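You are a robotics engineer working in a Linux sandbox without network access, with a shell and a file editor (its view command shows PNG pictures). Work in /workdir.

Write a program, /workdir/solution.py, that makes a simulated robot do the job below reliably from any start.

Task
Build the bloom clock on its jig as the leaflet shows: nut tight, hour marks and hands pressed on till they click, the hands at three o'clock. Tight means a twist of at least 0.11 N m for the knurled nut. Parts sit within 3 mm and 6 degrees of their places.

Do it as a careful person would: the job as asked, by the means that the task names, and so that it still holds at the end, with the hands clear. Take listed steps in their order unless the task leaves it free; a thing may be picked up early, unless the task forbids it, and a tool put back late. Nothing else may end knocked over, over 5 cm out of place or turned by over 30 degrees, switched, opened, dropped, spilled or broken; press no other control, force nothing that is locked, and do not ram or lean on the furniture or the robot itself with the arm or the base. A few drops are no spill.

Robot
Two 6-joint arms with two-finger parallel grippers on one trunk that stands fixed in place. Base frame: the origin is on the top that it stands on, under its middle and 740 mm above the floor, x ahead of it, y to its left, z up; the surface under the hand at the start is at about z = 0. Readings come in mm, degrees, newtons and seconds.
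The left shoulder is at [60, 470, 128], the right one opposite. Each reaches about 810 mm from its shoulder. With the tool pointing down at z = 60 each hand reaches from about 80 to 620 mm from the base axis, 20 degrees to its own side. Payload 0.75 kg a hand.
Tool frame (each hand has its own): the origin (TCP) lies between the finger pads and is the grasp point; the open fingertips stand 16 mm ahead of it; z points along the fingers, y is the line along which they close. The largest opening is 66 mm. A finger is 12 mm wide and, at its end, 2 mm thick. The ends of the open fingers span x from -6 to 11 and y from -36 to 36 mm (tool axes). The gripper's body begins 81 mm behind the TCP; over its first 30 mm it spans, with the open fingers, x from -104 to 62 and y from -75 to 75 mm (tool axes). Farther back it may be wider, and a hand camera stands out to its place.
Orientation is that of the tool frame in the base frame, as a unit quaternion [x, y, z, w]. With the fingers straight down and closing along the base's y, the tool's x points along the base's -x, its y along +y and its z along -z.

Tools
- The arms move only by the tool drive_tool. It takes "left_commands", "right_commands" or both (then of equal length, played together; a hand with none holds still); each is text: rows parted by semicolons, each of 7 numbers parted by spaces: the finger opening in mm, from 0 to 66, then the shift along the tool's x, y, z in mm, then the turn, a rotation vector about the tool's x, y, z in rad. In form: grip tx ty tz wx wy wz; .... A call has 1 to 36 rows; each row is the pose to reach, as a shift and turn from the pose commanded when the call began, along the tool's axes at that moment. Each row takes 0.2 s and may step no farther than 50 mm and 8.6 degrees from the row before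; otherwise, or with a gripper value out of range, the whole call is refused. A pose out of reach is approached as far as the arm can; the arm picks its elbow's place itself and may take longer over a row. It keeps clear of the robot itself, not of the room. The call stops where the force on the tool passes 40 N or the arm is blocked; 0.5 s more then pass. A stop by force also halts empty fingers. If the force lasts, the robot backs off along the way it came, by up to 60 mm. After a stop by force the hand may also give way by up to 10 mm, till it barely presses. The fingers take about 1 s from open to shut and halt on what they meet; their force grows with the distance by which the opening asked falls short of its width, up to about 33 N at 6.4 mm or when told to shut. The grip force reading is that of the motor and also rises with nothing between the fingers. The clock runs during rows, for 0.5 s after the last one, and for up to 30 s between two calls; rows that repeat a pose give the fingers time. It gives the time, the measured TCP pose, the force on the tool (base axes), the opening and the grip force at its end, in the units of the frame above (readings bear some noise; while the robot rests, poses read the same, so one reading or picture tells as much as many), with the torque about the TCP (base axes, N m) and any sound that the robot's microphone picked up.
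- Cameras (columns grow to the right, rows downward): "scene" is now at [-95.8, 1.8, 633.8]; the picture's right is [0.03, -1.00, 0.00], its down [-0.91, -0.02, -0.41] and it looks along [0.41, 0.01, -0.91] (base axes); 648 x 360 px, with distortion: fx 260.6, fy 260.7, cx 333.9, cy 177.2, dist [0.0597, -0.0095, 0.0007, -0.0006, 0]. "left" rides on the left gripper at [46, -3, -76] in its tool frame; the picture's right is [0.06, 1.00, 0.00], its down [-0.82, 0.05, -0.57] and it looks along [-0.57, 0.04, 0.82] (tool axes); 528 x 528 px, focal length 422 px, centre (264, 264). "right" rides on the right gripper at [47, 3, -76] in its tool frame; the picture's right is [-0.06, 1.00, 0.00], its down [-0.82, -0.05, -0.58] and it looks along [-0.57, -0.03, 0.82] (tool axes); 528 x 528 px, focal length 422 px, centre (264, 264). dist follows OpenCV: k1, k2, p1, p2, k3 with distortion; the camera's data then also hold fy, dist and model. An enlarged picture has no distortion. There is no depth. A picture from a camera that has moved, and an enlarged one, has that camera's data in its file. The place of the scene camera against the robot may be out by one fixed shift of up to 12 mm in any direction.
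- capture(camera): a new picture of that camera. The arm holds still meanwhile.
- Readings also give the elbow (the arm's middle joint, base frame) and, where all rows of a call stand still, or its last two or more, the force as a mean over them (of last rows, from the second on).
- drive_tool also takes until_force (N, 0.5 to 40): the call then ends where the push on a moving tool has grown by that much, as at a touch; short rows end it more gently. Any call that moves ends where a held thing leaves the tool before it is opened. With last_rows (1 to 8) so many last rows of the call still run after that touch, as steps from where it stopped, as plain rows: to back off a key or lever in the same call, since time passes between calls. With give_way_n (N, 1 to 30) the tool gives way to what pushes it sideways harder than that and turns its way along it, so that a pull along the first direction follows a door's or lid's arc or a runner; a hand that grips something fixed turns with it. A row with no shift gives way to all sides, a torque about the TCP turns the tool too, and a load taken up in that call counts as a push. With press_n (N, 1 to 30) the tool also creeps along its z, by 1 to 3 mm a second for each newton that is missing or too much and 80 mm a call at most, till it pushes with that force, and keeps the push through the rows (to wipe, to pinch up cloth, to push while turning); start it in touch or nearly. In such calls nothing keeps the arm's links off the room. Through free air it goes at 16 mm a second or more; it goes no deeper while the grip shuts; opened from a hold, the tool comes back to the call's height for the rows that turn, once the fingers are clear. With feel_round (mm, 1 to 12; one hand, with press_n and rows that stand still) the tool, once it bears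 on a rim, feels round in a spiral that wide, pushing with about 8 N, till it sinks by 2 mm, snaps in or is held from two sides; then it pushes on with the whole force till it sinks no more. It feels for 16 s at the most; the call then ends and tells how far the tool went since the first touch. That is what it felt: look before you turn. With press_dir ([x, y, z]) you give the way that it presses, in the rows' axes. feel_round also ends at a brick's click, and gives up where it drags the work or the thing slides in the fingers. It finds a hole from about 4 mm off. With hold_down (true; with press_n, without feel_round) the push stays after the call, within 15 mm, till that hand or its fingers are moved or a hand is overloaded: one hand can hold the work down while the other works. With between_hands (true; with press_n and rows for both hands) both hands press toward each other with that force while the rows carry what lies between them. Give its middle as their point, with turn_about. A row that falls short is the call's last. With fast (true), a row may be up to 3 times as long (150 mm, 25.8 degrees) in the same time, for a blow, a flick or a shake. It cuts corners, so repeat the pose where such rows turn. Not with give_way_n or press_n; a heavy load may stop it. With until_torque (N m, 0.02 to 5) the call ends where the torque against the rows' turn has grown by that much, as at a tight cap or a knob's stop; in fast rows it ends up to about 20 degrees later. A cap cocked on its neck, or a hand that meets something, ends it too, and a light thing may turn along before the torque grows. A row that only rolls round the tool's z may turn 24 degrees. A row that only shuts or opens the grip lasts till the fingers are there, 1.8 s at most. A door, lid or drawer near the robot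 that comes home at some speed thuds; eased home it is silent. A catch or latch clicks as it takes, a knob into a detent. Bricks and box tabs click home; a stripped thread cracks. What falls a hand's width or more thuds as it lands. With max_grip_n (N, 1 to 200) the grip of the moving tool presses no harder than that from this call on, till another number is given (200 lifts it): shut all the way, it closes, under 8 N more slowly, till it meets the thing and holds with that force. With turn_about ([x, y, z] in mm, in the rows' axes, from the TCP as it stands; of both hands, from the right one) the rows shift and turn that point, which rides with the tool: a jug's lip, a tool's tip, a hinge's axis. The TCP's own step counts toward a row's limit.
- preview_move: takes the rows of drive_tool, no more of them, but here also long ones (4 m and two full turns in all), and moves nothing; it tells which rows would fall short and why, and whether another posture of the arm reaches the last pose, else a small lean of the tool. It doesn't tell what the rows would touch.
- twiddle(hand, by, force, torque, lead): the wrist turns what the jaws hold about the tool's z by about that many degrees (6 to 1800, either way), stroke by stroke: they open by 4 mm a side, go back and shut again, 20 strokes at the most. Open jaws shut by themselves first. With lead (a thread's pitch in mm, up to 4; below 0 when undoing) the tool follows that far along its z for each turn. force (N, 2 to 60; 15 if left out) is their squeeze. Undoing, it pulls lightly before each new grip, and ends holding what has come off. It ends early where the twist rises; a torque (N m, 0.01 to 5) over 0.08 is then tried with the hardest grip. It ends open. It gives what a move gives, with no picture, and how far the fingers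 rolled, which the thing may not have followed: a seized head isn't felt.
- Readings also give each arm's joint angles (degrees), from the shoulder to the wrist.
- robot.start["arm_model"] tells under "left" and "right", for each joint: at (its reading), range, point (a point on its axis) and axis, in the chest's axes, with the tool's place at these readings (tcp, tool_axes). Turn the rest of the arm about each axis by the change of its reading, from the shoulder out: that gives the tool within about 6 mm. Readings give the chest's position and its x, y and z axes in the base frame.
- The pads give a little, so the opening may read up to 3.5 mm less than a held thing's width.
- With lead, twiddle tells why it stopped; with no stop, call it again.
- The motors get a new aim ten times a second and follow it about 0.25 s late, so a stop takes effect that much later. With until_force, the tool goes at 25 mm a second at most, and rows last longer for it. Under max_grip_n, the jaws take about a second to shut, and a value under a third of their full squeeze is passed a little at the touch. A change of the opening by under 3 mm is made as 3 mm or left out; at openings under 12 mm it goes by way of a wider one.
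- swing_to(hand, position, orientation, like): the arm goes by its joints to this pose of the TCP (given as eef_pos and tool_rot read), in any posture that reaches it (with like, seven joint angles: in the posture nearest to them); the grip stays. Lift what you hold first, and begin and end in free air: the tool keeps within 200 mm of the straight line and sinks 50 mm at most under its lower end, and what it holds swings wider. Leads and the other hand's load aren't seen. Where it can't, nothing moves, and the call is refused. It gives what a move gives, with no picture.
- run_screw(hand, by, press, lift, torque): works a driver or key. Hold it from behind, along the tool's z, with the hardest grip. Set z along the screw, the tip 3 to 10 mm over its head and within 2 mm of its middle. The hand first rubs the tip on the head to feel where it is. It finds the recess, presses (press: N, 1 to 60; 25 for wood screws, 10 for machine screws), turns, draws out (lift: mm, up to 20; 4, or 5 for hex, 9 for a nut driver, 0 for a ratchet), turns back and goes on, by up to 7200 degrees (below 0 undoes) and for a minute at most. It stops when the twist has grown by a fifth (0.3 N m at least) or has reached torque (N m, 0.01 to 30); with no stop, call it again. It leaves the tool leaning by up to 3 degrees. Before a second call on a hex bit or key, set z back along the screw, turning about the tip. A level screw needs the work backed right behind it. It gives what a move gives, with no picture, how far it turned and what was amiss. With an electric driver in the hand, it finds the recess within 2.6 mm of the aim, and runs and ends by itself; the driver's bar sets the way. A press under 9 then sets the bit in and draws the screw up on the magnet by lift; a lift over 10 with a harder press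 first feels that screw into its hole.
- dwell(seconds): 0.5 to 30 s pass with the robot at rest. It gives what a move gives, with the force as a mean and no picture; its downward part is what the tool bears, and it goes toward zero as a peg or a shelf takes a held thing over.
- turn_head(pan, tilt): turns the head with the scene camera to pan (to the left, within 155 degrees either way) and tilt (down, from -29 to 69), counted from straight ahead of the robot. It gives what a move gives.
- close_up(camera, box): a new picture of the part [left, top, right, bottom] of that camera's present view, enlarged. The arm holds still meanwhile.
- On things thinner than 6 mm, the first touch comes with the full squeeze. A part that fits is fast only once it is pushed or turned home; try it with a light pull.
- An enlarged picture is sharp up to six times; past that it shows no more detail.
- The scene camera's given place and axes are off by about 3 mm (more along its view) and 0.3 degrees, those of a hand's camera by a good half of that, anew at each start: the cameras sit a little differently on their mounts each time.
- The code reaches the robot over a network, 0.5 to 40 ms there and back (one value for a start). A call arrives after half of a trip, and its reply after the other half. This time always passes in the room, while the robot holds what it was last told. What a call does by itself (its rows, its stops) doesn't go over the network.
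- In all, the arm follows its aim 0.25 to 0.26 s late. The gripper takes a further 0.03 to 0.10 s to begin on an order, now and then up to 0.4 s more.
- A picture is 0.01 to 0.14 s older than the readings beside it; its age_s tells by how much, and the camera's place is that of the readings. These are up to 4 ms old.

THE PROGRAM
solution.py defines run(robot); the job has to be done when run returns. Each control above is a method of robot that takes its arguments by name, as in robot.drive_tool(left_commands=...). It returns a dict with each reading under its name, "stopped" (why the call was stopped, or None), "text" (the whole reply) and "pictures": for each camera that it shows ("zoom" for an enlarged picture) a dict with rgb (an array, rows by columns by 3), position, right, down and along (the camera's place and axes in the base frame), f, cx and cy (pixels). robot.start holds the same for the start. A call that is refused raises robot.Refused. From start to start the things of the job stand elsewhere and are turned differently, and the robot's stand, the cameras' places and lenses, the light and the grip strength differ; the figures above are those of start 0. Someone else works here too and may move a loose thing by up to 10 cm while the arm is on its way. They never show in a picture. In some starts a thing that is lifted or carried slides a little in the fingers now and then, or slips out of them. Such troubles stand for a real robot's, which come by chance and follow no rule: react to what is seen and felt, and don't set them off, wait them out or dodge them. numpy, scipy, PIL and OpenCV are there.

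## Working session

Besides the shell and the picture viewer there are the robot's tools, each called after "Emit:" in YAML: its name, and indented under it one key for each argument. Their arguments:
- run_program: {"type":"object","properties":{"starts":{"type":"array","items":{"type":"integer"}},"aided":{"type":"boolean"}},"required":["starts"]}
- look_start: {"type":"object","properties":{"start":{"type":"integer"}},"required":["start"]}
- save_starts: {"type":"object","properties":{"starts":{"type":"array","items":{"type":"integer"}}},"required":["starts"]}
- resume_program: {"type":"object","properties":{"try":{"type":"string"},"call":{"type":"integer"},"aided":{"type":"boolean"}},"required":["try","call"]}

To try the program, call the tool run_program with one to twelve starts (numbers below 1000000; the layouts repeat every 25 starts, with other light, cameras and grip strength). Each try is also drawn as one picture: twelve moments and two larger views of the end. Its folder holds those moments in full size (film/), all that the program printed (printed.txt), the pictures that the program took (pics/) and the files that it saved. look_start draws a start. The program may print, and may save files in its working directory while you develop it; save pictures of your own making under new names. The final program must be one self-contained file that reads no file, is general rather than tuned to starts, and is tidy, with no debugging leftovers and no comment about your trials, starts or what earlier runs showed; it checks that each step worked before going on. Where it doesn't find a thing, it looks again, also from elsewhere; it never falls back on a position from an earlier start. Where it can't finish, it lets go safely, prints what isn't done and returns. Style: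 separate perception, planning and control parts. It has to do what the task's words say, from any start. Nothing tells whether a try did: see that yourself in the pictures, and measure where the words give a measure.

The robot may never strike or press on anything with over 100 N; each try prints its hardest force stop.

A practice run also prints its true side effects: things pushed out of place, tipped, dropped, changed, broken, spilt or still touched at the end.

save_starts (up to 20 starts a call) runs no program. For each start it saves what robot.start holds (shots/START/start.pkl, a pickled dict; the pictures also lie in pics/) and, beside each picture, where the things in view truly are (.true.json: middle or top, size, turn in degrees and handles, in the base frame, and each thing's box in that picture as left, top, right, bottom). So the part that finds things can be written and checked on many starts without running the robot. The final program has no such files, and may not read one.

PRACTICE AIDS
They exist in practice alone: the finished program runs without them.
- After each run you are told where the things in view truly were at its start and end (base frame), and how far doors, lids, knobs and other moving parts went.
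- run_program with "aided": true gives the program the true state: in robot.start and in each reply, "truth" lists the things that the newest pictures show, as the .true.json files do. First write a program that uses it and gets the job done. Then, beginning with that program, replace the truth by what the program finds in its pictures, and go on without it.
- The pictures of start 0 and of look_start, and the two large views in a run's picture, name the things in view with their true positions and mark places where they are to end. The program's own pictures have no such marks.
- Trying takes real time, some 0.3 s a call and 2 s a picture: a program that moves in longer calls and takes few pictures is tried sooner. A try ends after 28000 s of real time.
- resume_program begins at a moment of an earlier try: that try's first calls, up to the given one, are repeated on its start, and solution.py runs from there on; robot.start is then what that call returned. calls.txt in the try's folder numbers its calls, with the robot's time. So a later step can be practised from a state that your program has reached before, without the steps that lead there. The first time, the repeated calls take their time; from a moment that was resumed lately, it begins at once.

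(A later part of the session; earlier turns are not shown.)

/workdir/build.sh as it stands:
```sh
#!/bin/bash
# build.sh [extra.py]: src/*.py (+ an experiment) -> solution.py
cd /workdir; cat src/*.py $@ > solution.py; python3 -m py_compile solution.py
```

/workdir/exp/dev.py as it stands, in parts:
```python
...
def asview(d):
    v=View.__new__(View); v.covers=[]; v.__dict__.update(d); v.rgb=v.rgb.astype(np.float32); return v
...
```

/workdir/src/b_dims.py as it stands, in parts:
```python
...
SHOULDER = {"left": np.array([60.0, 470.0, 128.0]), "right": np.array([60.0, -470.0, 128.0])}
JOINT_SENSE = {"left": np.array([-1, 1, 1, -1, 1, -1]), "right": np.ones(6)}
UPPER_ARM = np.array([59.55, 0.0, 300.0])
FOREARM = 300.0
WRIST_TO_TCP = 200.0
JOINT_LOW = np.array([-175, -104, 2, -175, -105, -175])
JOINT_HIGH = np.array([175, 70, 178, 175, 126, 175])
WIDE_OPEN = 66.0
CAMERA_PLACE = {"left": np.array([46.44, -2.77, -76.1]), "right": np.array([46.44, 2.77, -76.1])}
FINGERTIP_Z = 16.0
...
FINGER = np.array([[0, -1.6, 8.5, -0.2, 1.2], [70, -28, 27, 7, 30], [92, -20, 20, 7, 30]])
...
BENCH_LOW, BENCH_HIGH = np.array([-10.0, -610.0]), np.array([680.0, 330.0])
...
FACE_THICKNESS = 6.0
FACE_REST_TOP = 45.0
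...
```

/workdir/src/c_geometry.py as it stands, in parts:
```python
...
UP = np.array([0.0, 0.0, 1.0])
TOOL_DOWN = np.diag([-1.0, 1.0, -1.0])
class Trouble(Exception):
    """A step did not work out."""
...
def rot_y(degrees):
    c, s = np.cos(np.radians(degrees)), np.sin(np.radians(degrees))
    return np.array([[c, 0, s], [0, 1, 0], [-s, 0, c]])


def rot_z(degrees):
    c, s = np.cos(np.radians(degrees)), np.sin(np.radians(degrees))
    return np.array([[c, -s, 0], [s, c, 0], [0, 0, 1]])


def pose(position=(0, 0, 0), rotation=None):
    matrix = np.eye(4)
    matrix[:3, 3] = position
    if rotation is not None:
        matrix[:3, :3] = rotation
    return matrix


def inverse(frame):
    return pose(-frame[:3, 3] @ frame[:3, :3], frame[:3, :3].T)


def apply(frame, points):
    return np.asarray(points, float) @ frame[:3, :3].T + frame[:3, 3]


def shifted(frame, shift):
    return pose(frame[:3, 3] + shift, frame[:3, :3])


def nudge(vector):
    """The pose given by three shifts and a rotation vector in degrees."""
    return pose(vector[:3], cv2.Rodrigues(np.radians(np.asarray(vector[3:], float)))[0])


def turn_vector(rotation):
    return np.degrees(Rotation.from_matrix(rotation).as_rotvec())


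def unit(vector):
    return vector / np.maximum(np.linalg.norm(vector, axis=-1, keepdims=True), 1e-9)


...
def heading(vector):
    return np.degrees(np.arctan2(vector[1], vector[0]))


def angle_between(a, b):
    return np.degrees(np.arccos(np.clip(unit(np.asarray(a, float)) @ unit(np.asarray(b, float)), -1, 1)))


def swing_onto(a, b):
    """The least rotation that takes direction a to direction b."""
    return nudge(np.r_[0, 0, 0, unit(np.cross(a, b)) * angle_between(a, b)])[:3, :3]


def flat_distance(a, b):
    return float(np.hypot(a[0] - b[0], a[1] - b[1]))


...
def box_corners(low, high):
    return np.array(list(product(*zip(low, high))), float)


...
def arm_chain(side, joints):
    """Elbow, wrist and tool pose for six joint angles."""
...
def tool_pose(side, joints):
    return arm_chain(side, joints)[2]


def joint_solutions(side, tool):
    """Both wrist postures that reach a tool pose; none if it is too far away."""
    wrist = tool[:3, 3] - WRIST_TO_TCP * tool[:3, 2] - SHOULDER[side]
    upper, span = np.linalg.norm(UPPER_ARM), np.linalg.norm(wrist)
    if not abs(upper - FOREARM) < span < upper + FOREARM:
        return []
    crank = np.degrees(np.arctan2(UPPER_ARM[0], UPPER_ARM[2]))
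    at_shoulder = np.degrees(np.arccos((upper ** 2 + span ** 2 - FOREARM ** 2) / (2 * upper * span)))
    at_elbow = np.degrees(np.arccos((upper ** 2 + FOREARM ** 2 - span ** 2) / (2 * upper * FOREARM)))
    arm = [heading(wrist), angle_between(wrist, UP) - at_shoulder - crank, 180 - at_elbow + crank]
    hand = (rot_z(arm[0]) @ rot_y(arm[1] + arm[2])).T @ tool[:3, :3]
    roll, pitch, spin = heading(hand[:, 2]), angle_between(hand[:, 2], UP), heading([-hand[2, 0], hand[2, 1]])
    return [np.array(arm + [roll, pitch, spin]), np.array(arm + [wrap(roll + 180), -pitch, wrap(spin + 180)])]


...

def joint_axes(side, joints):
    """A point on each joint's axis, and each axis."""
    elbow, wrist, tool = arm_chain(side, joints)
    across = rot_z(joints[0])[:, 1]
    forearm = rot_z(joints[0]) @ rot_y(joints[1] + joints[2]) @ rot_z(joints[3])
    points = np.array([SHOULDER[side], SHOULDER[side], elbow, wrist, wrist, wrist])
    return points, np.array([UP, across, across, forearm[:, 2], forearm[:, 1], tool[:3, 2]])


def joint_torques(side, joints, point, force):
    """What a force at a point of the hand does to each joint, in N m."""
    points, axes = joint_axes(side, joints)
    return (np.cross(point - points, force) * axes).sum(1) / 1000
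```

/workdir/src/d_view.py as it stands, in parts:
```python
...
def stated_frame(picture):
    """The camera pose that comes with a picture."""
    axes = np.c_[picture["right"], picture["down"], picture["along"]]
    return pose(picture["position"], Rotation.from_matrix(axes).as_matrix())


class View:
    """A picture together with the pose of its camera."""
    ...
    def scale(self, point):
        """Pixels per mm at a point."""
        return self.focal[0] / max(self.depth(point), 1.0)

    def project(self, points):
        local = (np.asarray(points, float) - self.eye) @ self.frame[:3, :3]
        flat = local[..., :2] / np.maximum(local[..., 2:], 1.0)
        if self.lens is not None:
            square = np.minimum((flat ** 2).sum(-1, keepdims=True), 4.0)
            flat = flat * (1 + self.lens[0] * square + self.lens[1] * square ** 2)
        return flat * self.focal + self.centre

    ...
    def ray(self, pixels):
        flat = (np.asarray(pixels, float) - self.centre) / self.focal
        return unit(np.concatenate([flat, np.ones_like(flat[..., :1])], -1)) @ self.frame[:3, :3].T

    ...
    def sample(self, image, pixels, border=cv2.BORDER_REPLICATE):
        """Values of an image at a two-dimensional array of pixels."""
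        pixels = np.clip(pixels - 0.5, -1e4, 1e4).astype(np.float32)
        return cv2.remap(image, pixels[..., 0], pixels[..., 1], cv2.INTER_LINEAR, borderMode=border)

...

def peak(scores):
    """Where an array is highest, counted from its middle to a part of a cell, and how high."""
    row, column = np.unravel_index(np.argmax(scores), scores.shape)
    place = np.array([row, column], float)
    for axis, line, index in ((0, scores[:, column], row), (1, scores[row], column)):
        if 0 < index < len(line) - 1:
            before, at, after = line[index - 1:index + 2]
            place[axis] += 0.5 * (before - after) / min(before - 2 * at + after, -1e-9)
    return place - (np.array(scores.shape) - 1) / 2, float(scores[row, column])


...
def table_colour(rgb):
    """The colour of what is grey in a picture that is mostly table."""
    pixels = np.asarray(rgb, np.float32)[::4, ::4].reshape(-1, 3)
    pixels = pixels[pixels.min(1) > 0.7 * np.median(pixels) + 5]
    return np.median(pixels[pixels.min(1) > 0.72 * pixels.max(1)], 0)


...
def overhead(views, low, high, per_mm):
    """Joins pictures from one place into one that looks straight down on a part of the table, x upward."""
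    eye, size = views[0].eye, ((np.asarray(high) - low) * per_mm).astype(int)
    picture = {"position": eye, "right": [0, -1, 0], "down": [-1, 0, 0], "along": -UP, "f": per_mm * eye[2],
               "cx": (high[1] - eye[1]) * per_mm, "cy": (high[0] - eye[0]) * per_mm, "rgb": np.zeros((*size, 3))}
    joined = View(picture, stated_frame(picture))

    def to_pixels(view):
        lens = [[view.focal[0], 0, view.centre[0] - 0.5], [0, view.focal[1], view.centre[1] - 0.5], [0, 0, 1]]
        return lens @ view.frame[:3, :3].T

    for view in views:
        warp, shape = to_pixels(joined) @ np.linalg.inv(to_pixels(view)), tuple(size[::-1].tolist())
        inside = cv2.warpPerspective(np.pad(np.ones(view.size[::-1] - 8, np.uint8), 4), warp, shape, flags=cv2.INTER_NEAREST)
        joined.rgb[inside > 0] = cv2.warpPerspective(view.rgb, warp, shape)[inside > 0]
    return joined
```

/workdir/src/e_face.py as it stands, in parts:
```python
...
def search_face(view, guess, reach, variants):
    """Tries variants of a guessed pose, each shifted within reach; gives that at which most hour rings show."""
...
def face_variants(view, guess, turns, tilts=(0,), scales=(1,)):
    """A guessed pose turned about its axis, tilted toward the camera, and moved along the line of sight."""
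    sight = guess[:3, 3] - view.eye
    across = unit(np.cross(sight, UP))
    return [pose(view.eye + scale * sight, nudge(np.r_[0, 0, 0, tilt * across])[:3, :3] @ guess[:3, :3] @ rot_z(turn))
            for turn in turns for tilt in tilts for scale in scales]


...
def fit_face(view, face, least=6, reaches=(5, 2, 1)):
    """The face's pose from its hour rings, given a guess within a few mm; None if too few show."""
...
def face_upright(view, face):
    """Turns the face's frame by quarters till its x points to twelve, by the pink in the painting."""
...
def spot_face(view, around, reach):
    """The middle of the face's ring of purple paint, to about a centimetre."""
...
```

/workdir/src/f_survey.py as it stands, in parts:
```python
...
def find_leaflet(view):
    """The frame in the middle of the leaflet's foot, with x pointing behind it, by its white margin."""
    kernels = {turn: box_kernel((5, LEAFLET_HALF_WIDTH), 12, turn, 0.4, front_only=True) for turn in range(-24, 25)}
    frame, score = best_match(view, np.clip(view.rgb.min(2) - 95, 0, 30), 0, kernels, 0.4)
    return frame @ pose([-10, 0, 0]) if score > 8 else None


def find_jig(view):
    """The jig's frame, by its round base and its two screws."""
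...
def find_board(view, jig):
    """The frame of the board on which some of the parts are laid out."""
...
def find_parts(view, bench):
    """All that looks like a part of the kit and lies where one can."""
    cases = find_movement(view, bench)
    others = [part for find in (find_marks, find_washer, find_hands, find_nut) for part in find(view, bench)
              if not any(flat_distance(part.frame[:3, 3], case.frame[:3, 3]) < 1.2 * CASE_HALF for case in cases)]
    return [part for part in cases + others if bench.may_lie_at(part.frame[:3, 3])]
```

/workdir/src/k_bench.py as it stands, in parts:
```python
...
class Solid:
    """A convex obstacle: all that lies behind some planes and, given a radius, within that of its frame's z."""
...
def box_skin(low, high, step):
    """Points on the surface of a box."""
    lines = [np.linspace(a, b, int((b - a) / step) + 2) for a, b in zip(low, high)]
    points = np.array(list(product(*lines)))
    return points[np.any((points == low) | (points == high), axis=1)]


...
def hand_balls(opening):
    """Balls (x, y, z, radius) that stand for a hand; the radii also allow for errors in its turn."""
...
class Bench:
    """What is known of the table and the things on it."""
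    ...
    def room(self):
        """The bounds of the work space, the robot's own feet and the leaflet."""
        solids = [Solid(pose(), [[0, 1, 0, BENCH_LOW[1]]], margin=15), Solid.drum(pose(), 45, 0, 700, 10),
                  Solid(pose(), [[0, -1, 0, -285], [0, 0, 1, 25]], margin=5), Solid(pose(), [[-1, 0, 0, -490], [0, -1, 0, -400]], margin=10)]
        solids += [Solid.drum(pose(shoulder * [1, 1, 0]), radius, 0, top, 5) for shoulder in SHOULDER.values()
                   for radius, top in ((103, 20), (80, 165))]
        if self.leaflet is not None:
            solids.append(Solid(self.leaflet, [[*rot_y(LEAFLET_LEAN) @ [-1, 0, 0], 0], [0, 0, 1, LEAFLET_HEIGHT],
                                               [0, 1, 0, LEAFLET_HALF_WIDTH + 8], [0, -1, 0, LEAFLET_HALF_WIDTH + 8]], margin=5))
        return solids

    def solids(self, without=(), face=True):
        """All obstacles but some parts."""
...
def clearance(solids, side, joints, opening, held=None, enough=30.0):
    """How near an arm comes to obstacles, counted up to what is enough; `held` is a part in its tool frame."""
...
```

View /workdir/tmp/a.png

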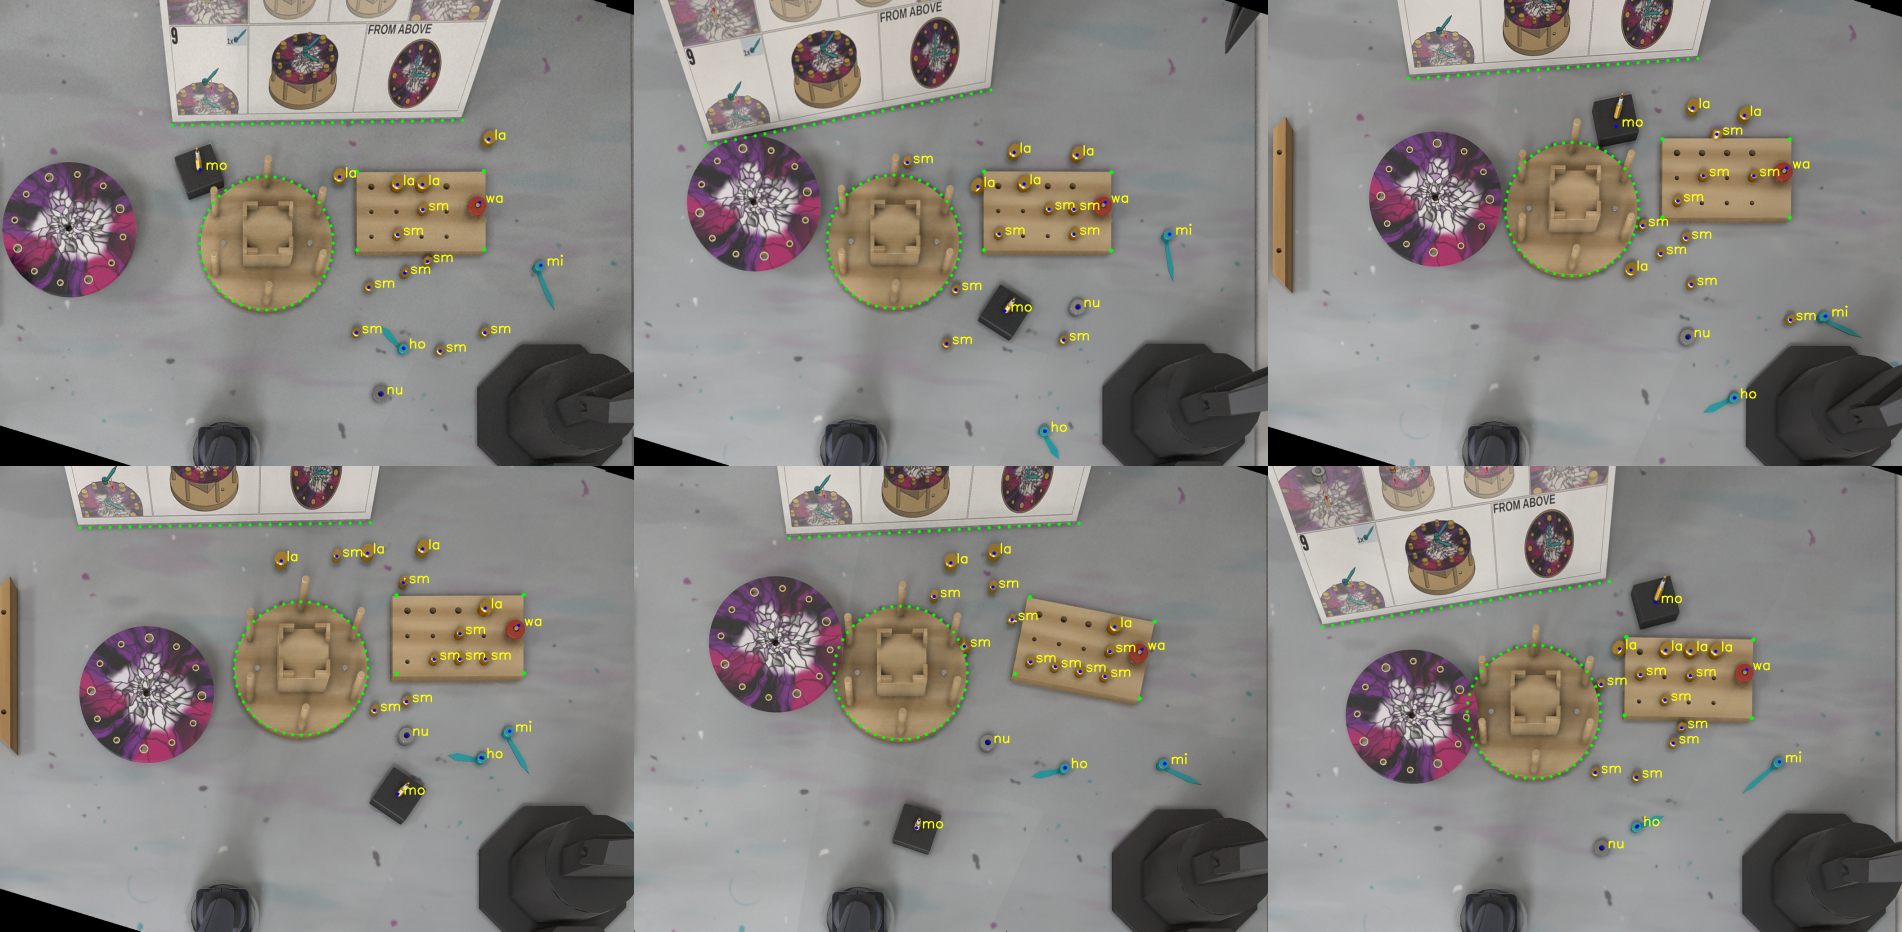

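```bash
cd /workdir; python3 - <<'E'
p='/workdir/src/c_geometry.py'; s=open(p).read()
a=s.index('def joint_solutions'); b=s.index('def joint_axes')
s=s[:a]+'''def joints_for(side, tool):
    """The joint angles, elbow up and wrist bent down, that reach a tool pose; None if it is too far away."""
    wrist = tool[:3, 3] - WRIST_TO_TCP * tool[:3, 2] - SHOULDER[side]
    upper, span = np.linalg.norm(UPPER_ARM), np.linalg.norm(wrist)
    if not abs(upper - FOREARM) < span < upper + FOREARM:
        return None
    crank = np.degrees(np.arctan2(UPPER_ARM[0], UPPER_ARM[2]))
    at_shoulder = np.degrees(np.arccos((upper ** 2 + span ** 2 - FOREARM ** 2) / (2 * upper * span)))
    at_elbow = np.degrees(np.arccos((upper ** 2 + FOREARM ** 2 - span ** 2) / (2 * upper * FOREARM)))
    arm = [heading(wrist), angle_between(wrist, UP) - at_shoulder - crank, 180 - at_elbow + crank]
    hand = (rot_z(arm[0]) @ rot_y(arm[1] + arm[2])).T @ tool[:3, :3]
    return np.array(arm + [heading(hand[:, 2]), angle_between(hand[:, 2], UP), heading([-hand[2, 0], hand[2, 1]])])


'''+s[b:]
s=s.rstrip('\n')+'''


def levers(side, joints):
    """How far, in metres, the weight of the forearm and hand lies from each joint, as that joint feels it."""
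    elbow, wrist, tool = arm_chain(side, joints)
    at_hand = joint_torques(side, joints, wrist + 100 * tool[:3, 2], -UP)
    return at_hand + joint_torques(side, joints, (elbow + wrist) / 2, -UP) * [0, 1, 1, 0, 0, 0]


def tool_turn(yaw, pitch=0.0):
    """Fingers down, the camera looking toward a heading; a pitch over 0 raises the camera's side."""
    return rot_z(yaw) @ TOOL_DOWN @ rot_y(pitch)
'''
open(p,'w').write(s)
p='/workdir/src/b_dims.py'; s=open(p).read()
s=s.replace('''JOINT_LOW = np.array([-175, -104, 2, -175, -105, -175])
JOINT_HIGH = np.array([175, 70, 178, 175, 126, 175])
''','''# The ranges in which the joints are used; the elbow and the wrist always stay bent.
JOINT_LOW = np.array([-120, -90, 56, -110, 20, -172])
JOINT_HIGH = np.array([150, 66, 168, 110, 120, 172])
''')
s=s.replace("JOINT_SENSE = {\"left\": np.array([-1, 1, 1, -1, 1, -1]), \"right\": np.ones(6)}\n","JOINT_SENSE = {\"left\": np.array([-1, 1, 1, -1, 1, -1]), \"right\": np.ones(6)}\n")
open(p,'w').write(s)
E
cat > src/j_calibration.py <<'E'


# ======================================================================================
# Calibration: where the joints and the cameras truly are
# ======================================================================================

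Sighting = namedtuple("Sighting", "camera stated seen place")


class Calibration:
    """Joint offsets and camera errors, fitted to sightings of the face and of the fingertips."""

    # Degrees by which a joint gives unread, for each metre of its lever.
    FLEX = np.array([0, 0, 0, 0, 0, 0.0])

    def __init__(self, mount_turns):
        self.offsets = {side: np.zeros(6) for side in SHOULDER}
        self.errors = {camera: np.zeros(6) for camera in (*SHOULDER, "scene")}
        self.stated_mounts = {side: pose(CAMERA_PLACE[side], mount_turns[side]) for side in SHOULDER}
        self.fingertips = []
        self.faces = []
        self.sightings = []

    def misreading(self, side, joints):
        """True joint angles less read ones."""
        return self.offsets[side] + self.FLEX * levers(side, joints)

    def mount(self, side):
        """The true pose of a hand's camera in its tool frame."""
        return self.stated_mounts[side] @ nudge(self.errors[side])

    def add_face(self, face):
        """Starts a new place at which the face lies still."""
        self.faces.append(face)

    def add_sighting(self, camera, stated, seen):
        """The face's pose as a camera sees it; `stated` is the scene camera's stated pose, or an arm's read joints."""
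        if camera != "scene":
            stated = stated + self.FLEX * levers(camera, stated + self.offsets[camera])
        self.sightings.append(Sighting(camera, stated, seen, len(self.faces) - 1))

    def add_fingertips(self, side, points, seen):
        """Points of the fingers in the tool frame, and where that hand's camera sees them in its own frame."""
        self.fingertips.append((side, points, seen))

    def solve(self):
        """Fits everything anew; gives each sighting's miss in units of its expected scatter."""
        sides, cameras = list(self.offsets), list(self.errors)
        spreads = np.r_[np.full(12, 2.5), np.tile([1.6, 1.6, 3.0, 0.25, 0.25, 0.25], 2), 8, 8, 8, 0.3, 0.3, 0.3]

        def unpack(values):
            blocks = values.reshape(-1, 6)
            faces = [face @ nudge(change) for face, change in zip(self.faces, blocks[5:])]
            return dict(zip(sides, blocks[:2])), dict(zip(cameras, blocks[2:5])), faces

        def misses(values):
            offsets, errors, faces = unpack(values)
            fixes = {camera: self.stated_mounts.get(camera, np.eye(4)) @ nudge(error) for camera, error in errors.items()}
            result = []
            for camera, stated, seen, place in self.sightings:
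                carrier = stated if camera == "scene" else tool_pose(camera, stated + offsets[camera])
                expected = inverse(carrier @ fixes[camera]) @ faces[place]
                turn = np.degrees(cv2.Rodrigues(expected[:3, :3] @ seen[:3, :3].T)[0].ravel())
                result += [(expected[:3, 3] - seen[:3, 3]) / (0.1 + 0.0006 * seen[2, 3]), turn / 0.08]
            result += [(apply(fixes[side], seen) - points).ravel() / 0.3 for side, points, seen in self.fingertips]
            result += [face[:2, 2] / 0.002 for face in faces]
            result.append([(faces[0][2, 3] - FACE_REST_TOP - FACE_THICKNESS) / 0.2])
            return np.concatenate(result + [values[:30] / spreads])

        start = np.concatenate([*self.offsets.values(), *self.errors.values(), np.zeros(6 * len(self.faces))])
        fit = least_squares(misses, start, method="lm", max_nfev=5 * (len(start) + 1))
        self.offsets, self.errors, self.faces = unpack(fit.x)
        return np.sqrt((fit.fun[:6 * len(self.sightings)].reshape(-1, 6) ** 2).mean(1))
E
cat > src/l_plan.py <<'E'


# ======================================================================================
# Planning: postures, ways and looks
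# ======================================================================================

# From a hand's camera toward its fingertips, in the tool frame.
SIGHT = unit(np.array([-43.0, 0.0, 89.0]))


def posture(side, tool):
    """Joint angles for a tool pose, if they lie within the ranges that are used."""
    joints = joints_for(side, tool)
    return joints if joints is not None and np.all((joints > JOINT_LOW) & (joints < JOINT_HIGH)) else None


def strain(joints):
    """How awkward a posture is."""
    return max(0, 75 - joints[2]) / 8 + (joints[3] / 60) ** 2 + max(0, 45 - joints[4]) / 12 + (joints[5] / 110) ** 2


def park_posture(side):
    """Where an arm waits, out of the scene camera's way."""
    return posture(side, pose(SHOULDER[side] * [1, 0.8, 0] + [240, 0, 300], TOOL_DOWN))


def raised(side, joints, height):
    """A posture lifted till the TCP is at least this high, and drawn in as far as that needs."""
    tool = tool_pose(side, joints)
    inward = -rot_z(joints[0])[:, 0]
    for pull in range(0, 200, 20):
        result = posture(side, shifted(tool, max(0, height - tool[2, 3]) * UP + pull * inward))
        if result is not None:
            return result
    return joints


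def leg_size(side, start, end):
    """How far the TCP goes and how far the tool turns between two postures, at the quickest rate on the way."""
    tools = [tool_pose(side, joints) for joints in np.linspace(start, end, 5)]
    steps = [inverse(before) @ after for before, after in zip(tools, tools[1:])]
    return (4 * max(np.linalg.norm(step[:3, 3]) for step in steps),
            4 * max(np.linalg.norm(turn_vector(step[:3, :3])) for step in steps))


def plan_way(solids, side, start, goal, opening, held=None, keep=25.0):
    """Postures between which an arm can go straight, as low as it keeps clear. The ends may lie nearer to things."""
    ends = [(tool_pose(side, joints)[:3, 3], clearance(solids, side, joints, opening, held, keep)) for joints in (start, goal)]

    def free(before, after):
        length, turn = leg_size(side, before, after)
        for joints in np.linspace(before, after, int(length / 15 + turn / 8) + 2):
            place = tool_pose(side, joints)[:3, 3]
            need = min(keep, *(gap - 1 + 0.15 * np.linalg.norm(place - end) for end, gap in ends))
            if clearance(solids, side, joints, opening, held, keep) < need:
                return False
        return True

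    for middle, height in product(([], [park_posture(side)]), (0, 60, 100, 130, 170, 230, 300)):
        way = [start, raised(side, start, height), *middle, raised(side, goal, height), goal]
        way = way[:1] + [after for before, after in zip(way, way[1:]) if np.abs(after - before).max() > 1e-3]
        if all(free(before, after) for before, after in zip(way, way[1:])):
            return way[1:]
    raise Trouble("there is no free way")


def looking(target, distance, turn):
    """The tool pose with this turn whose camera has a point in line with the fingertips."""
    return pose(target - turn @ (CAMERA_PLACE["right"] * [1, 0, 1] + distance * SIGHT), turn)


def in_sight(solids, eye, point, radius):
    """Whether a ball round a point can be seen, but for what is right next to it."""
    span = np.linalg.norm(eye - point)
    steps = np.arange(2 * radius + 6, span, 4.0)
    line = point + steps[:, None] * (eye - point) / span
    return all(np.all(solid.distance(line) > radius * (1 - steps / span)) for solid in solids)


def plan_look(solids, side, target, distance, opening, avoid=()):
    """An easy posture from which the hand's camera sees a point, from other sides than those to be avoided."""
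    options = []
    for yaw, pitch in product(range(-165, 181, 15), (0, -15, 15, -30, 30)):
        tool = looking(target, distance, tool_turn(yaw, pitch))
        joints = posture(side, tool)
        if joints is not None and all(angle_between(tool[:3, :3] @ SIGHT, sight) > 20 for sight in avoid):
            options.append((strain(joints) + abs(pitch) / 20, joints, apply(tool, CAMERA_PLACE[side])))
    for _, joints, eye in sorted(options, key=lambda option: option[0]):
        if in_sight(solids, eye, target, 8) and clearance(solids, side, joints, opening) > 15:
            return joints
    raise Trouble("there is no place to look from")


def plan_face_looks(solids, side, face, count, keep):
    """Postures from which a hand's camera sees the face, as unlike each other as may be; an easy one comes first."""
    options, outward = [], heading(face[:3, 3] - SHOULDER[side])
    for distance, bearing, slant, roll in product((230, 330, 480), (-50, 0, 50), (10, 30, 48), (-100, -45, 0, 45, 100)):
        turn = tool_turn(outward + bearing + roll)
        turn = swing_onto(turn @ SIGHT, rot_z(outward + bearing) @ rot_y(-slant) @ -UP) @ turn
        joints = posture(side, looking(face[:3, 3], distance, turn))
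        if joints is not None and clearance(solids, side, joints, WIDE_OPEN, None, keep + 1) > keep:
            options.append((strain(joints) + abs(distance - 330) / 50 + slant / 30, joints))
    chosen = [joints for _, joints in sorted(options, key=lambda option: option[0])[:1]]
    while 0 < len(chosen) < min(count, len(options)):
        chosen.append(max((joints for _, joints in options),
                          key=lambda joints: min(np.linalg.norm((joints - other) * [2, 2, 2, 1, 1.5, 0.6]) for other in chosen)))
    return chosen[:1] + sorted(chosen[1:], key=lambda joints: joints[5])
E
cat > src/m_arm.py <<'E'


# ======================================================================================
# Control: one arm
# ======================================================================================

class Arm:
    """Drives one arm in true coordinates, allowing for its joints' offsets, sag and friction."""

    def __init__(self, robot, side):
        self.robot, self.side = robot, side
        self.calibration = None
        self.take(robot.start)
        self.aim = self.read.copy()
        self.grip = WIDE_OPEN

    def take(self, reply):
        self.reply = reply
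        self.stated = pose(reply[self.side + "_eef_pos"], Rotation.from_quat(reply[self.side + "_tool_rot"]).as_matrix())
        self.read = joints_for(self.side, self.stated)
        self.opening = reply[self.side + "_opening"]
        return reply

    @property
    def joints(self):
        return self.read + self.calibration.misreading(self.side, self.read + self.calibration.offsets[self.side])

    @property
    def tool(self):
        return tool_pose(self.side, self.joints)

    def aim_for(self, joints, sense=0):
        """The aim that holds true joint angles, or that just brings each joint there in a sense (-1, 0 or 1)."""
        reach = flat_distance(tool_pose(self.side, joints)[:3, 3], SHOULDER[self.side])
        sag = np.array([0, 0.83 + 0.0031 * (reach - 325), 0.37, -0.07, 0, 0])
        band = np.array([0.12, 0.83 + 0.0009 * (reach - 310), 0.3, 0.15, 0.3, 0.15])
        return joints - self.calibration.misreading(self.side, joints) - sag + sense * band

    def rows(self, aims):
        back, rows = inverse(tool_pose(self.side, self.aim)), []
        for aim in aims:
            step = back @ tool_pose(self.side, aim)
            rows.append(" ".join(f"{value:.5f}" for value in (self.grip, *step[:3, 3], *np.radians(turn_vector(step[:3, :3])))))
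        return "; ".join(rows)

    def drive(self, aims, **options):
        """Sends joint aims, one for each row."""
        for first in range(0, len(aims), 36):
            part = aims[first:first + 36]
            self.take(self.robot.drive_tool(**{self.side + "_commands": self.rows(part)}, **options))
            self.aim = np.array(part[-1])
            if self.reply["stopped"]:
                break
        return self.reply

    def swing(self, aim):
        goal = tool_pose(self.side, aim)
        self.take(self.robot.swing_to(hand=self.side, position=goal[:3, 3].tolist(),
                                      orientation=Rotation.from_matrix(goal[:3, :3]).as_quat().tolist(),
                                      like=np.insert(aim * JOINT_SENSE[self.side], 2, 0).tolist()))
        self.aim = np.array(aim)

    def aims_along(self, way, stride=42.0):
        """Rows that lead through postures, starting and stopping gently, and end at ease."""
        aims = []
        for start, end in zip([self.joints, *way], way):
            length, turn = leg_size(self.side, start, end)
            count = int(max(length / stride, turn / 7.5) + 3)
            paces = np.minimum(np.minimum(np.arange(count) + 1, count - np.arange(count)), 3)
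            shares = np.cumsum(paces) / paces.sum()
            sense = np.clip((end - start) / 0.1, -1, 1)
            aims += [self.aim_for(start + share * (end - start), sense) for share in shares]
        return aims + aims[-1:] + [self.aim_for(way[-1])]

    def follow(self, way, stride=42.0):
        return self.drive(self.aims_along(way, stride))
E
cat > src/n_cameras.py <<'E'


# ======================================================================================
# Control: the cameras
# ======================================================================================

class Cameras:
    """Takes pictures, takes the colour cast out of them and gives them their true camera poses."""

    def __init__(self, robot, arms, calibration):
        self.robot, self.arms, self.calibration = robot, arms, calibration
        self.last = dict(robot.start["pictures"])
        self.casts = {name: table_colour(picture["rgb"]) for name, picture in self.last.items()}

    def view_of(self, name, picture):
        if name == "scene":
            view = View(picture, stated_frame(picture) @ nudge(self.calibration.errors[name]))
        else:
            arm = self.arms[name]
            view = View(picture, arm.tool @ self.calibration.mount(name))
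            view.covers = [apply(arm.tool, corners) for corners in finger_covers(arm.opening)]
        view.rgb *= self.casts[name].mean() / self.casts[name]
        return view

    def whole(self, name):
        self.last[name] = self.robot.capture(camera=name)["pictures"][name]
        return self.present(name)

    def present(self, name):
        """How a camera stands now, with its last whole picture."""
        return self.view_of(name, self.last[name])

    def enlarged(self, name, corner, size):
        box = [int(round(value)) for value in (*corner, *(corner + size))]
        return self.view_of(name, self.robot.close_up(camera=name, box=box)["pictures"]["zoom"])

    def close(self, name, point, radius):
        """An enlarged picture of a ball round a point."""
        present = self.present(name)
        size = present.size * np.clip(2 * radius * present.scale(point) / present.size[1], 1 / 6, 1)
        return self.enlarged(name, np.clip(present.project(point) - size / 2, 0, present.size - size), size)

    def survey(self):
        """The whole bench from the scene camera, pieced together from enlarged pictures."""
        whole = self.whole("scene")
        places = box_skin((*BENCH_LOW, 0), (*BENCH_HIGH, 0), 20)
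        pixels = np.clip(whole.project(places), 1, whole.size - 1)
        size = whole.size * max(0.52 * whole.focal[0] / whole.size[0], 1 / 6)
        tiles = []
        for cell in np.unique((pixels - pixels.min(0)) // (size - 8), axis=0):
            tile = self.enlarged("scene", np.clip(pixels.min(0) + cell * (size - 8) - 4, 0, whole.size - size), size)
            grid = np.stack(np.meshgrid(*(np.arange(4.0, length - 4, 4) for length in tile.size)), -1)
            same = whole.sample(whole.rgb, whole.project(tile.eye + 500 * tile.ray(grid)))
            tile.rgb *= np.median(same / np.maximum(tile.sample(tile.rgb, grid), 1))
            tiles.append(tile)
        return overhead(tiles, BENCH_LOW, BENCH_HIGH, 1.5)
E
python3 - <<'E'
p='/workdir/src/d_view.py'; s=open(p).read()
s=s.replace('''    """Joins pictures from one place into one that looks straight down on a part of the table, x upward."""''','''    """Joins pictures from one place into one that looks straight down on the table, whose grey is made 100."""''')
s=s.replace('''[inside > 0]
    return joined''','''[inside > 0]
    joined.rgb *= 100 / table_colour(joined.rgb)
    return joined''')
s=s.replace('''    pixels = pixels[pixels.min(1) > 0.7 * np.median(pixels) + 5]
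''','''    pixels = pixels[pixels.min(1) > 0.6 * np.percentile(pixels[pixels > 0], 70)]
''')
s=s.replace('''def peak(scores)''','''def finger_covers(opening, margin=0.5):
    """The corners of both fingers in the tool frame, a little enlarged."""
    corners = np.concatenate([box_corners((least - margin, inner - margin, FINGERTIP_Z - height + margin),
                                          (most + margin, outer + margin, FINGERTIP_Z - height + margin))
                              for height, least, most, inner, outer in FINGER[:2]]) + [0, opening / 2, 0]
    return [corners, corners * [1, -1, 1]]


def peak(scores)''')
open(p,'w').write(s)
E
cat > src/p_rig.py <<'E'


# ======================================================================================
# Control: arms and cameras together
# ======================================================================================

class Rig:
    """The robot with what it knows of itself and of the bench."""

    def __init__(self, robot):
        self.robot = robot
        self.arms = {side: Arm(robot, side) for side in SHOULDER}
        self.calibration = Calibration({side: arm.stated[:3, :3].T @ stated_frame(robot.start["pictures"][side])[:3, :3]
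                                        for side, arm in self.arms.items()})
        for arm in self.arms.values():
            arm.calibration = self.calibration
        self.cameras = Cameras(robot, self.arms, self.calibration)
        self.bench = Bench()

    def travel(self, arm, goal, held=None, keep=25.0, without=()):
        opening = max(arm.opening, arm.grip)
        way = plan_way(self.bench.solids(without), arm.side, arm.joints, goal, opening, held, keep)
        if way:
            arm.follow(way)

    def park(self, arm):
        self.travel(arm, park_posture(arm.side))

    def locate_face(self):
        """The face's pose as the scene camera sees it."""
        middle = spot_face(self.cameras.whole("scene"), [280, 0, FACE_REST_TOP + FACE_THICKNESS], 300)
        if middle is None:
            return None, None
        view, guess = self.cameras.close("scene", middle, 115), pose(middle)
        face = fit_face(view, search_face(view, guess, 20, face_variants(view, guess, np.arange(-45, 45, 1.5), scales=(0.97, 1, 1.03))))
        return view, face if face is None else face_upright(view, face)

    def sight_face(self, arm, rough):
        """Shows the face to a hand's camera and improves the calibration by it."""
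        guess = self.calibration.faces[-1]
        view = self.cameras.close(arm.side, guess[:3, 3], 150 if rough else 110)
        middle = spot_face(view, guess[:3, 3], 100)
        if middle is None:
            return False
        turn = swing_onto(guess[:3, 3] - view.eye, middle - view.eye)
        guess = pose(view.eye + turn @ (guess[:3, 3] - view.eye), turn @ guess[:3, :3])
        variants = face_variants(view, guess, np.arange(-9, 9.1, 1.5), (-6, -3, 0, 3, 6), np.arange(0.88, 1.13, 0.03))
        face = fit_face(view, search_face(view, guess, 15, variants))
        if face is None:
            return False
        self.calibration.add_sighting(arm.side, arm.read, inverse(view.frame) @ face)
        self.calibration.solve()
        return True
E
cat > exp/e10.py <<'E'
import pickle,time
np.set_printoptions(precision=2, suppress=True, linewidth=200)
def small(v):
    d=dict(v.__dict__); d['rgb']=np.clip(d['rgb'],0,255).astype(np.uint8); return d
def run(robot):
    rig=Rig(robot); cal=rig.calibration; cams=rig.cameras; B=rig.bench; log=dict(bands=[],tips=[],moves=[])
    for a in rig.arms.values(): rig.park(a)
    robot.turn_head(pan=-17,tilt=56)
    v,f=rig.locate_face(); cal.add_face(f); cal.add_sighting('scene',v.stated,inverse(v.frame)@f); cal.solve()
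    o=cams.survey(); log['mosaic']=small(o)
    B.face=cal.faces[0]; B.leaflet=find_leaflet(o); B.jig=find_jig(o); B.board=find_board(o,B.jig); B.loose=find_parts(o,B)
    assert B.leaflet is not None
    for side,a in rig.arms.items():
        log['tips']+=[(side,a.opening,s,small(cams.close(side,apply(a.tool,[3,s*35,12]),16)),a.tool) for s in (1,-1)]
        t=time.process_time(); looks=plan_face_looks(B.solids(),side,B.face,14,55); t=time.process_time()-t; n=0
        for k,q in enumerate(looks):
            try: rig.travel(a,q,keep=55 if n<3 else 30)
            except Trouble as e: print(side,k,e); continue
            log['moves'].append((side,q,a.joints,a.reply['stopped'],a.reply[side+'_wrist_force']))
            if a.reply['stopped']: print('stopped',side,k,a.reply['stopped']); a.swing(a.aim_for(a.joints)); continue
            n+=rig.sight_face(a,n<2); B.face=cal.faces[0]
            c=a.aim.copy(); d=np.array([.8,2.2,1,1,1,1])*[1,-1,1,1,1,1]
            for sg in (1,-1):
                a.drive([c+sg*d*.4]+[c+sg*d]*3); log['bands'].append((side,np.sign(sg*d),a.aim.copy(),a.read.copy(),a.joints))
        a.grip=30; rig.park(a)
        log['tips']+=[(side,a.opening,s,small(cams.close(side,apply(a.tool,[3,s*17,12]),16)),a.tool) for s in (1,-1)]
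        print(side,len(looks),n,round(t,1),cal.offsets[side],cal.errors[side])
        log['cal']=cal.__dict__.copy(); log['cal']['sightings']=[tuple(s) for s in cal.sightings]; pickle.dump(log,open('log.pkl','wb'))
    print(cal.solve())
E
cat > tmp/t.py <<'E'
exec(open('/workdir/exp/dev.py').read())
for s in (5,13,7):
    o=asview(pickle.load(open(f'tmp/mos{s}.pkl','rb'))); o.rgb*=100/table_colour(o.rgb)
    B=Bench(); B.leaflet=find_leaflet(o); B.jig=find_jig(o); B.board=find_board(o,B.jig); B.face=pose(spot_face(o,[280,100,51],200)); B.loose=find_parts(o,B)
    S=B.solids()
    for side in SHOULDER:
        t=time.time(); L=plan_face_looks(S,side,B.face,14,55); print(s,side,len(L),time.time()-t, len(S), len(hand_balls(66)))
        q=park_posture(side); t=time.time()
        for g in L:
            w=plan_way(S,side,q,g,66,None,55); q=g
            if s==5: print(g.round(),tool_pose(side,g)[:3,3].round(),len(w),round(clearance(S,side,g,66,None,200)))
        print(time.time()-t, park_posture(side), clearance(S,side,park_posture(side),66,None,200))
E
python3 tmp/t.py; grep -n "whole\|ring_image" src/e_face.py | head -3
```

```text
5 left 14 0.15996623039245605 55 1024
[-50.  -9.  94.  -0.  92.  -0.] [269. 224. 264.] 1 189
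[ -74.  -21.  114.   25.   54. -169.] [221. 146. 260.] 1 125
[  21.  -15.  105.  -52.   88. -162.] [382. 426. 313.] 1 57
6:def ring_image(view):
13:    flat = view.flatten(ring_image(view), guess, reach + 100, per_mm)
40:    image, pixels, strengths = ring_image(view), [], []Traceback (most recent call last):
  File "/workdir/tmp/t.py", line 10, in <module>
    w=plan_way(S,side,q,g,66,None,55); q=g
  File "/workdir/src/l_plan.py", line 64, in plan_way
    raise Trouble("there is no free way")
Trouble: there is no free way
```

```bash
cd /workdir; cat > tmp/t.py <<'E'
exec(open('/workdir/exp/dev.py').read())
s=5
o=asview(pickle.load(open(f'tmp/mos{s}.pkl','rb'))); o.rgb*=100/table_colour(o.rgb)
B=Bench(); B.leaflet=find_leaflet(o); B.jig=find_jig(o); B.board=find_board(o,B.jig); B.face=pose(spot_face(o,[280,100,51],200)); B.loose=find_parts(o,B)
S=B.solids(); side='left'
L=plan_face_looks(S,side,B.face,14,55)
for g in L: print(g.round(),tool_pose(side,g)[:3,3].round(),round(clearance(S,side,g,66,None,200)))
for a,b in ((L[2],L[3]),(L[2],park_posture(side)),(park_posture(side),L[3])):
    print([(int(np.argmin([clearance([x],side,q,66,None,200) for x in S])),round(clearance(S,side,q,66,None,200))) for q in np.linspace(a,b,10)])
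E
python3 tmp/t.py
```

```text
[-50.  -9.  94.  -0.  92.  -0.] [269. 224. 264.] 189
[ -74.  -21.  114.   25.   54. -169.] [221. 146. 260.] 125
[  21.  -15.  105.  -52.   88. -162.] [382. 426. 313.] 57
[ -20.  -13.  136.  -70.   38. -152.] [351. 243. 146.] 65
[ -78.   -8.   68.    6.  102. -112.] [152. 142. 393.] 92
[-16. -30.  95. -39. 100. -65.] [222. 293. 390.] 146
[-12. -38. 140. -54.  67. -21.] [233. 280. 213.] 68
[ 33. -51. 127. -54. 119. -16.] [161. 365. 313.] 116
[-93. -49. 116.  30. 103.  -3.] [153. 353. 318.] 130
[-63. -16. 127.  28.  49.   3.] [273. 211. 151.] 73
[-46.  29.  58.  -3. 113.  11.] [351. 155. 191.] 121
[-22.  -8.  68.  -6. 102. 112.] [368. 326. 393.] 75
[-79. -13. 136.  70.  38. 152.] [237. 146. 146.] 65
[-25. -21. 114. -25.  54. 169.] [354. 259. 260.] 109
[(3, 57), (3, 48), (3, 42), (3, 40), (3, 41), (3, 46), (3, 60), (3, 76), (20, 90), (20, 65)]
[(3, 57), (3, 61), (3, 54), (3, 52), (3, 60), (3, 63), (3, 66), (3, 57), (3, 56), (3, 69)]
[(3, 69), (3, 65), (3, 58), (3, 66), (3, 87), (3, 93), (3, 102), (3, 98), (20, 86), (20, 65)]
```

```bash
cd /workdir; python3 - <<'E'
p='/workdir/src/k_bench.py'; s=open(p).read()
s=s.replace("Solid(pose(), [[-1, 0, 0, -490], [0, -1, 0, -400]], margin=10)]","Solid(pose([480, 400, 0]), [[*rot_y(25) @ [-1, 0, 0], 0], [0, -1, 0, 0]], margin=5)]")
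open(p,'w').write(s)
E
cat > tmp/t.py <<'E'
exec(open('/workdir/exp/dev.py').read())
for s in (5,13,7,2,16):
    o=asview(pickle.load(open(f'tmp/mos{s}.pkl','rb'))); o.rgb*=100/table_colour(o.rgb)
    B=Bench(); B.leaflet=find_leaflet(o); B.jig=find_jig(o); B.board=find_board(o,B.jig); B.face=pose(spot_face(o,[280,100,51],200)); B.loose=find_parts(o,B)
    S=B.solids()
    for side in SHOULDER:
        t=time.time(); L=plan_face_looks(S,side,B.face,14,65)
        q=park_posture(side); r=[]
        for g in L:
            try: w=plan_way(S,side,q,g,66,None,50); q=g; r.append(len(w))
            except Trouble: r.append(-1)
            if s==2 and side=='right': print(g.round(),tool_pose(side,g)[:3,3].round())
        print(s,side,r,round(time.time()-t,1))
E
python3 tmp/t.py; python3 -c "
import cv2,numpy as np
ims=[cv2.resize(cv2.imread(f'/workdir/shots/{s}/pics/000_scene.png')[:200,:330],None,fx=1.4,fy=1.4) for s in range(0,16)]
cv2.imwrite('/workdir/tmp/a.png',np.vstack([np.hstack(ims[i:i+4]) for i in range(0,16,4)]))"
```

```text
5 left [1, 1, 1, 1, 1, 1, 1, 1, 1, 1, 1, 1, 1, 1] 0.6
5 right [1, 1, 1, 1, 1, 1, 1, 1, 1, 1, 1, 1, 1, 1] 0.4
13 left [1, 1, 1, 1, 1, 1, 1, 1, 1, 1, 1, 1, 1, 1] 0.6
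13 right [1, 1, 1, 1, 1, 1, 1, 1, 1, 1, 1, 1, 1, 1] 0.4
7 left [1, 1, 1, 1, 1, 1, 1, 1, 1, 1, 1, 1, 1, 1] 0.5
7 right [1, 1, 1, 1, 1, 1, 1, 1, 1, 1, 1, 1, 1, 1] 0.4
2 left [1, 1, 1, 1, 1, 1, 1, 1, 1, 1, 1, 1, 1, 1] 0.7
[57. 14. 90. 51. 48. 38.] [253.  36. 213.]
[  48.   26.   72.   43.   46. -169.] [388.  48. 213.]
[  35.   21.   60.   42.   67. -167.] [444. -49. 313.]
[70.  2. 73. -0. 83.  0.] [209. -61. 319.]
[70. 23. 62. -0. 72.  0.] [247.  44. 219.]
[63. 21. 69. 20. 67. 19.] [252.  41. 218.]
[61. -0. 78. 20. 78. 21.] [213. -64. 318.]
[52. -9. 99. 45. 61. 47.] [215. -69. 313.]
2 right [1, 1, 1, 1, 1, 1, 1, 1] 0.2
16 left [1, 1, 1, 1, 1, 1, 1, 1, 1, 1, 1, 1, 1, 1] 0.7
16 right [1, 1, 1, 1, 1, 1, 1, 1, 1, 1, 1, 1, 1, 1] 0.4
```

View /workdir/tmp/a.png

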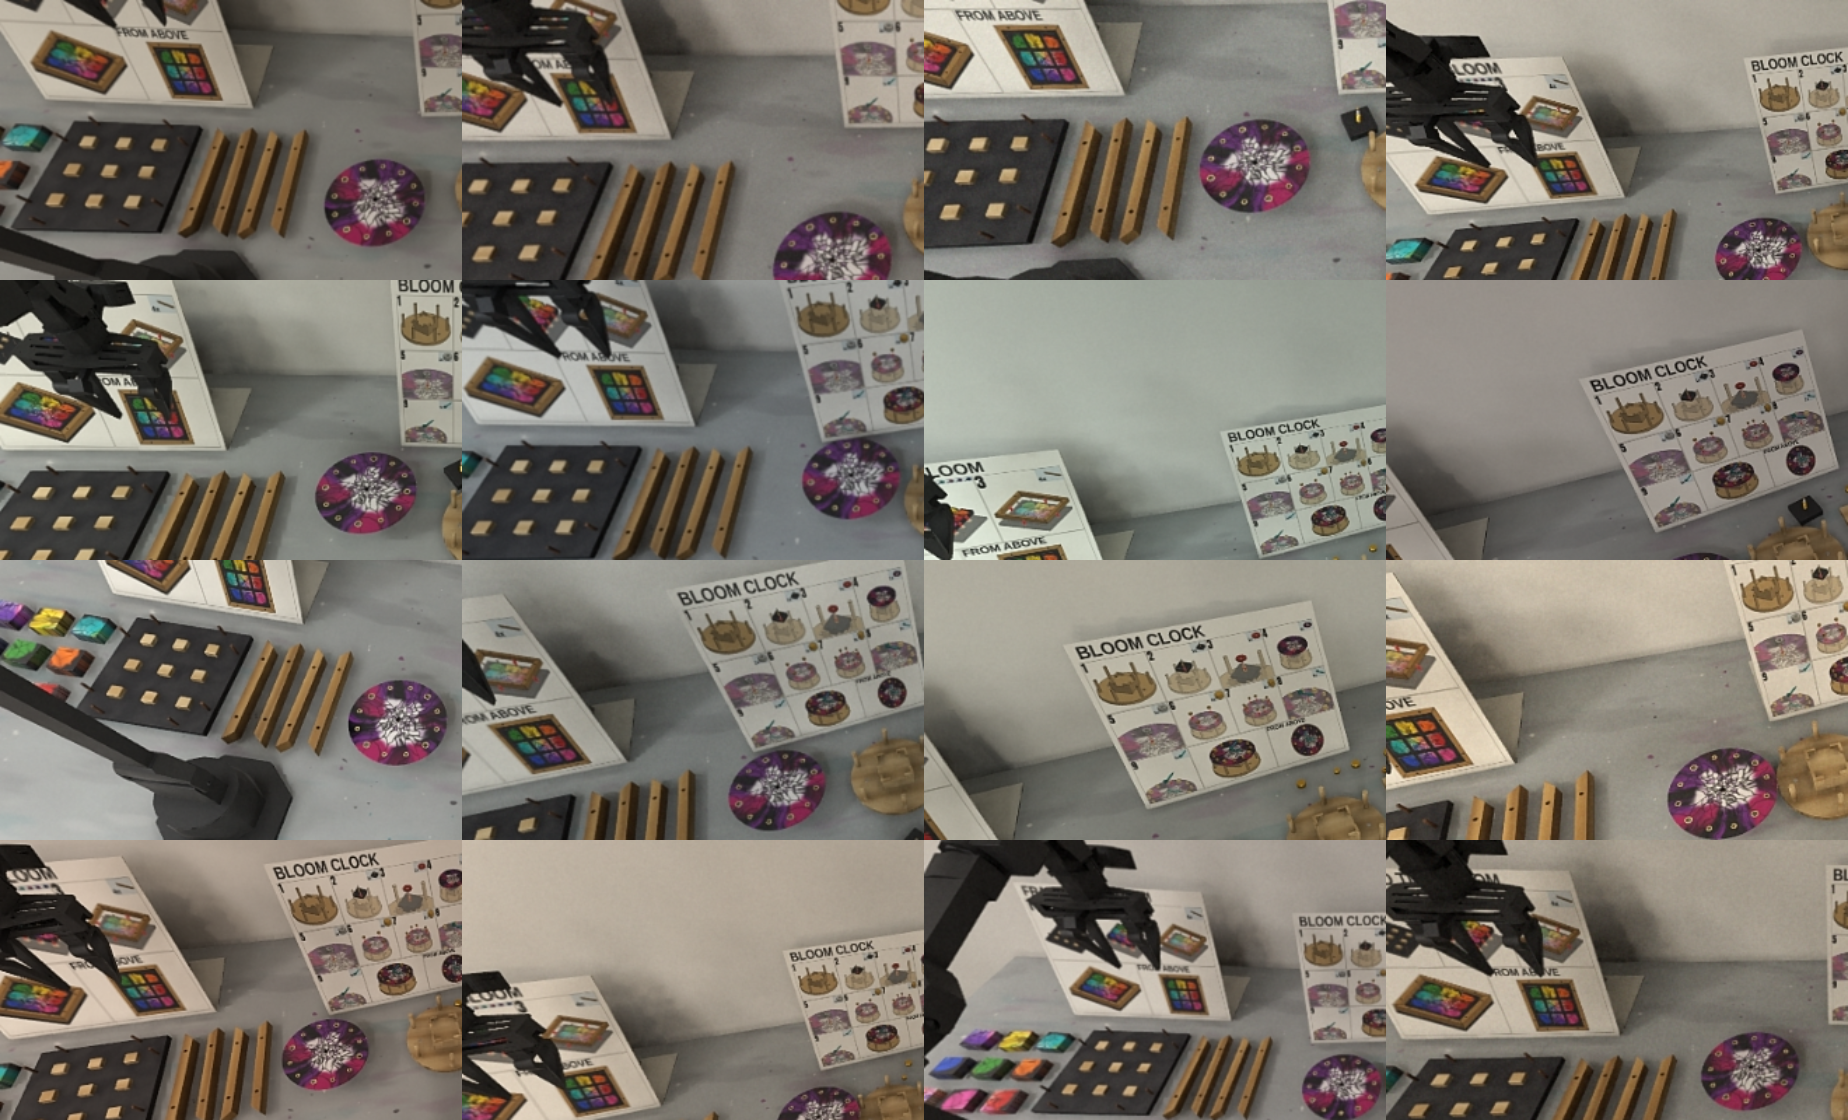

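```bash
cd /workdir; sed -i 's/product((230, 330, 480), (-50, 0, 50), (10, 30, 48), /product((230, 330, 450, 600), (-50, -20, 0, 20, 50), (10, 30, 45, 57), /' src/l_plan.py; sed -i 's/B.face,14,55)/B.face,13,65)/; s/keep=55 if/keep=50 if/' exp/e10.py; ./build.sh exp/e10.py
```

```text
(no output)
```

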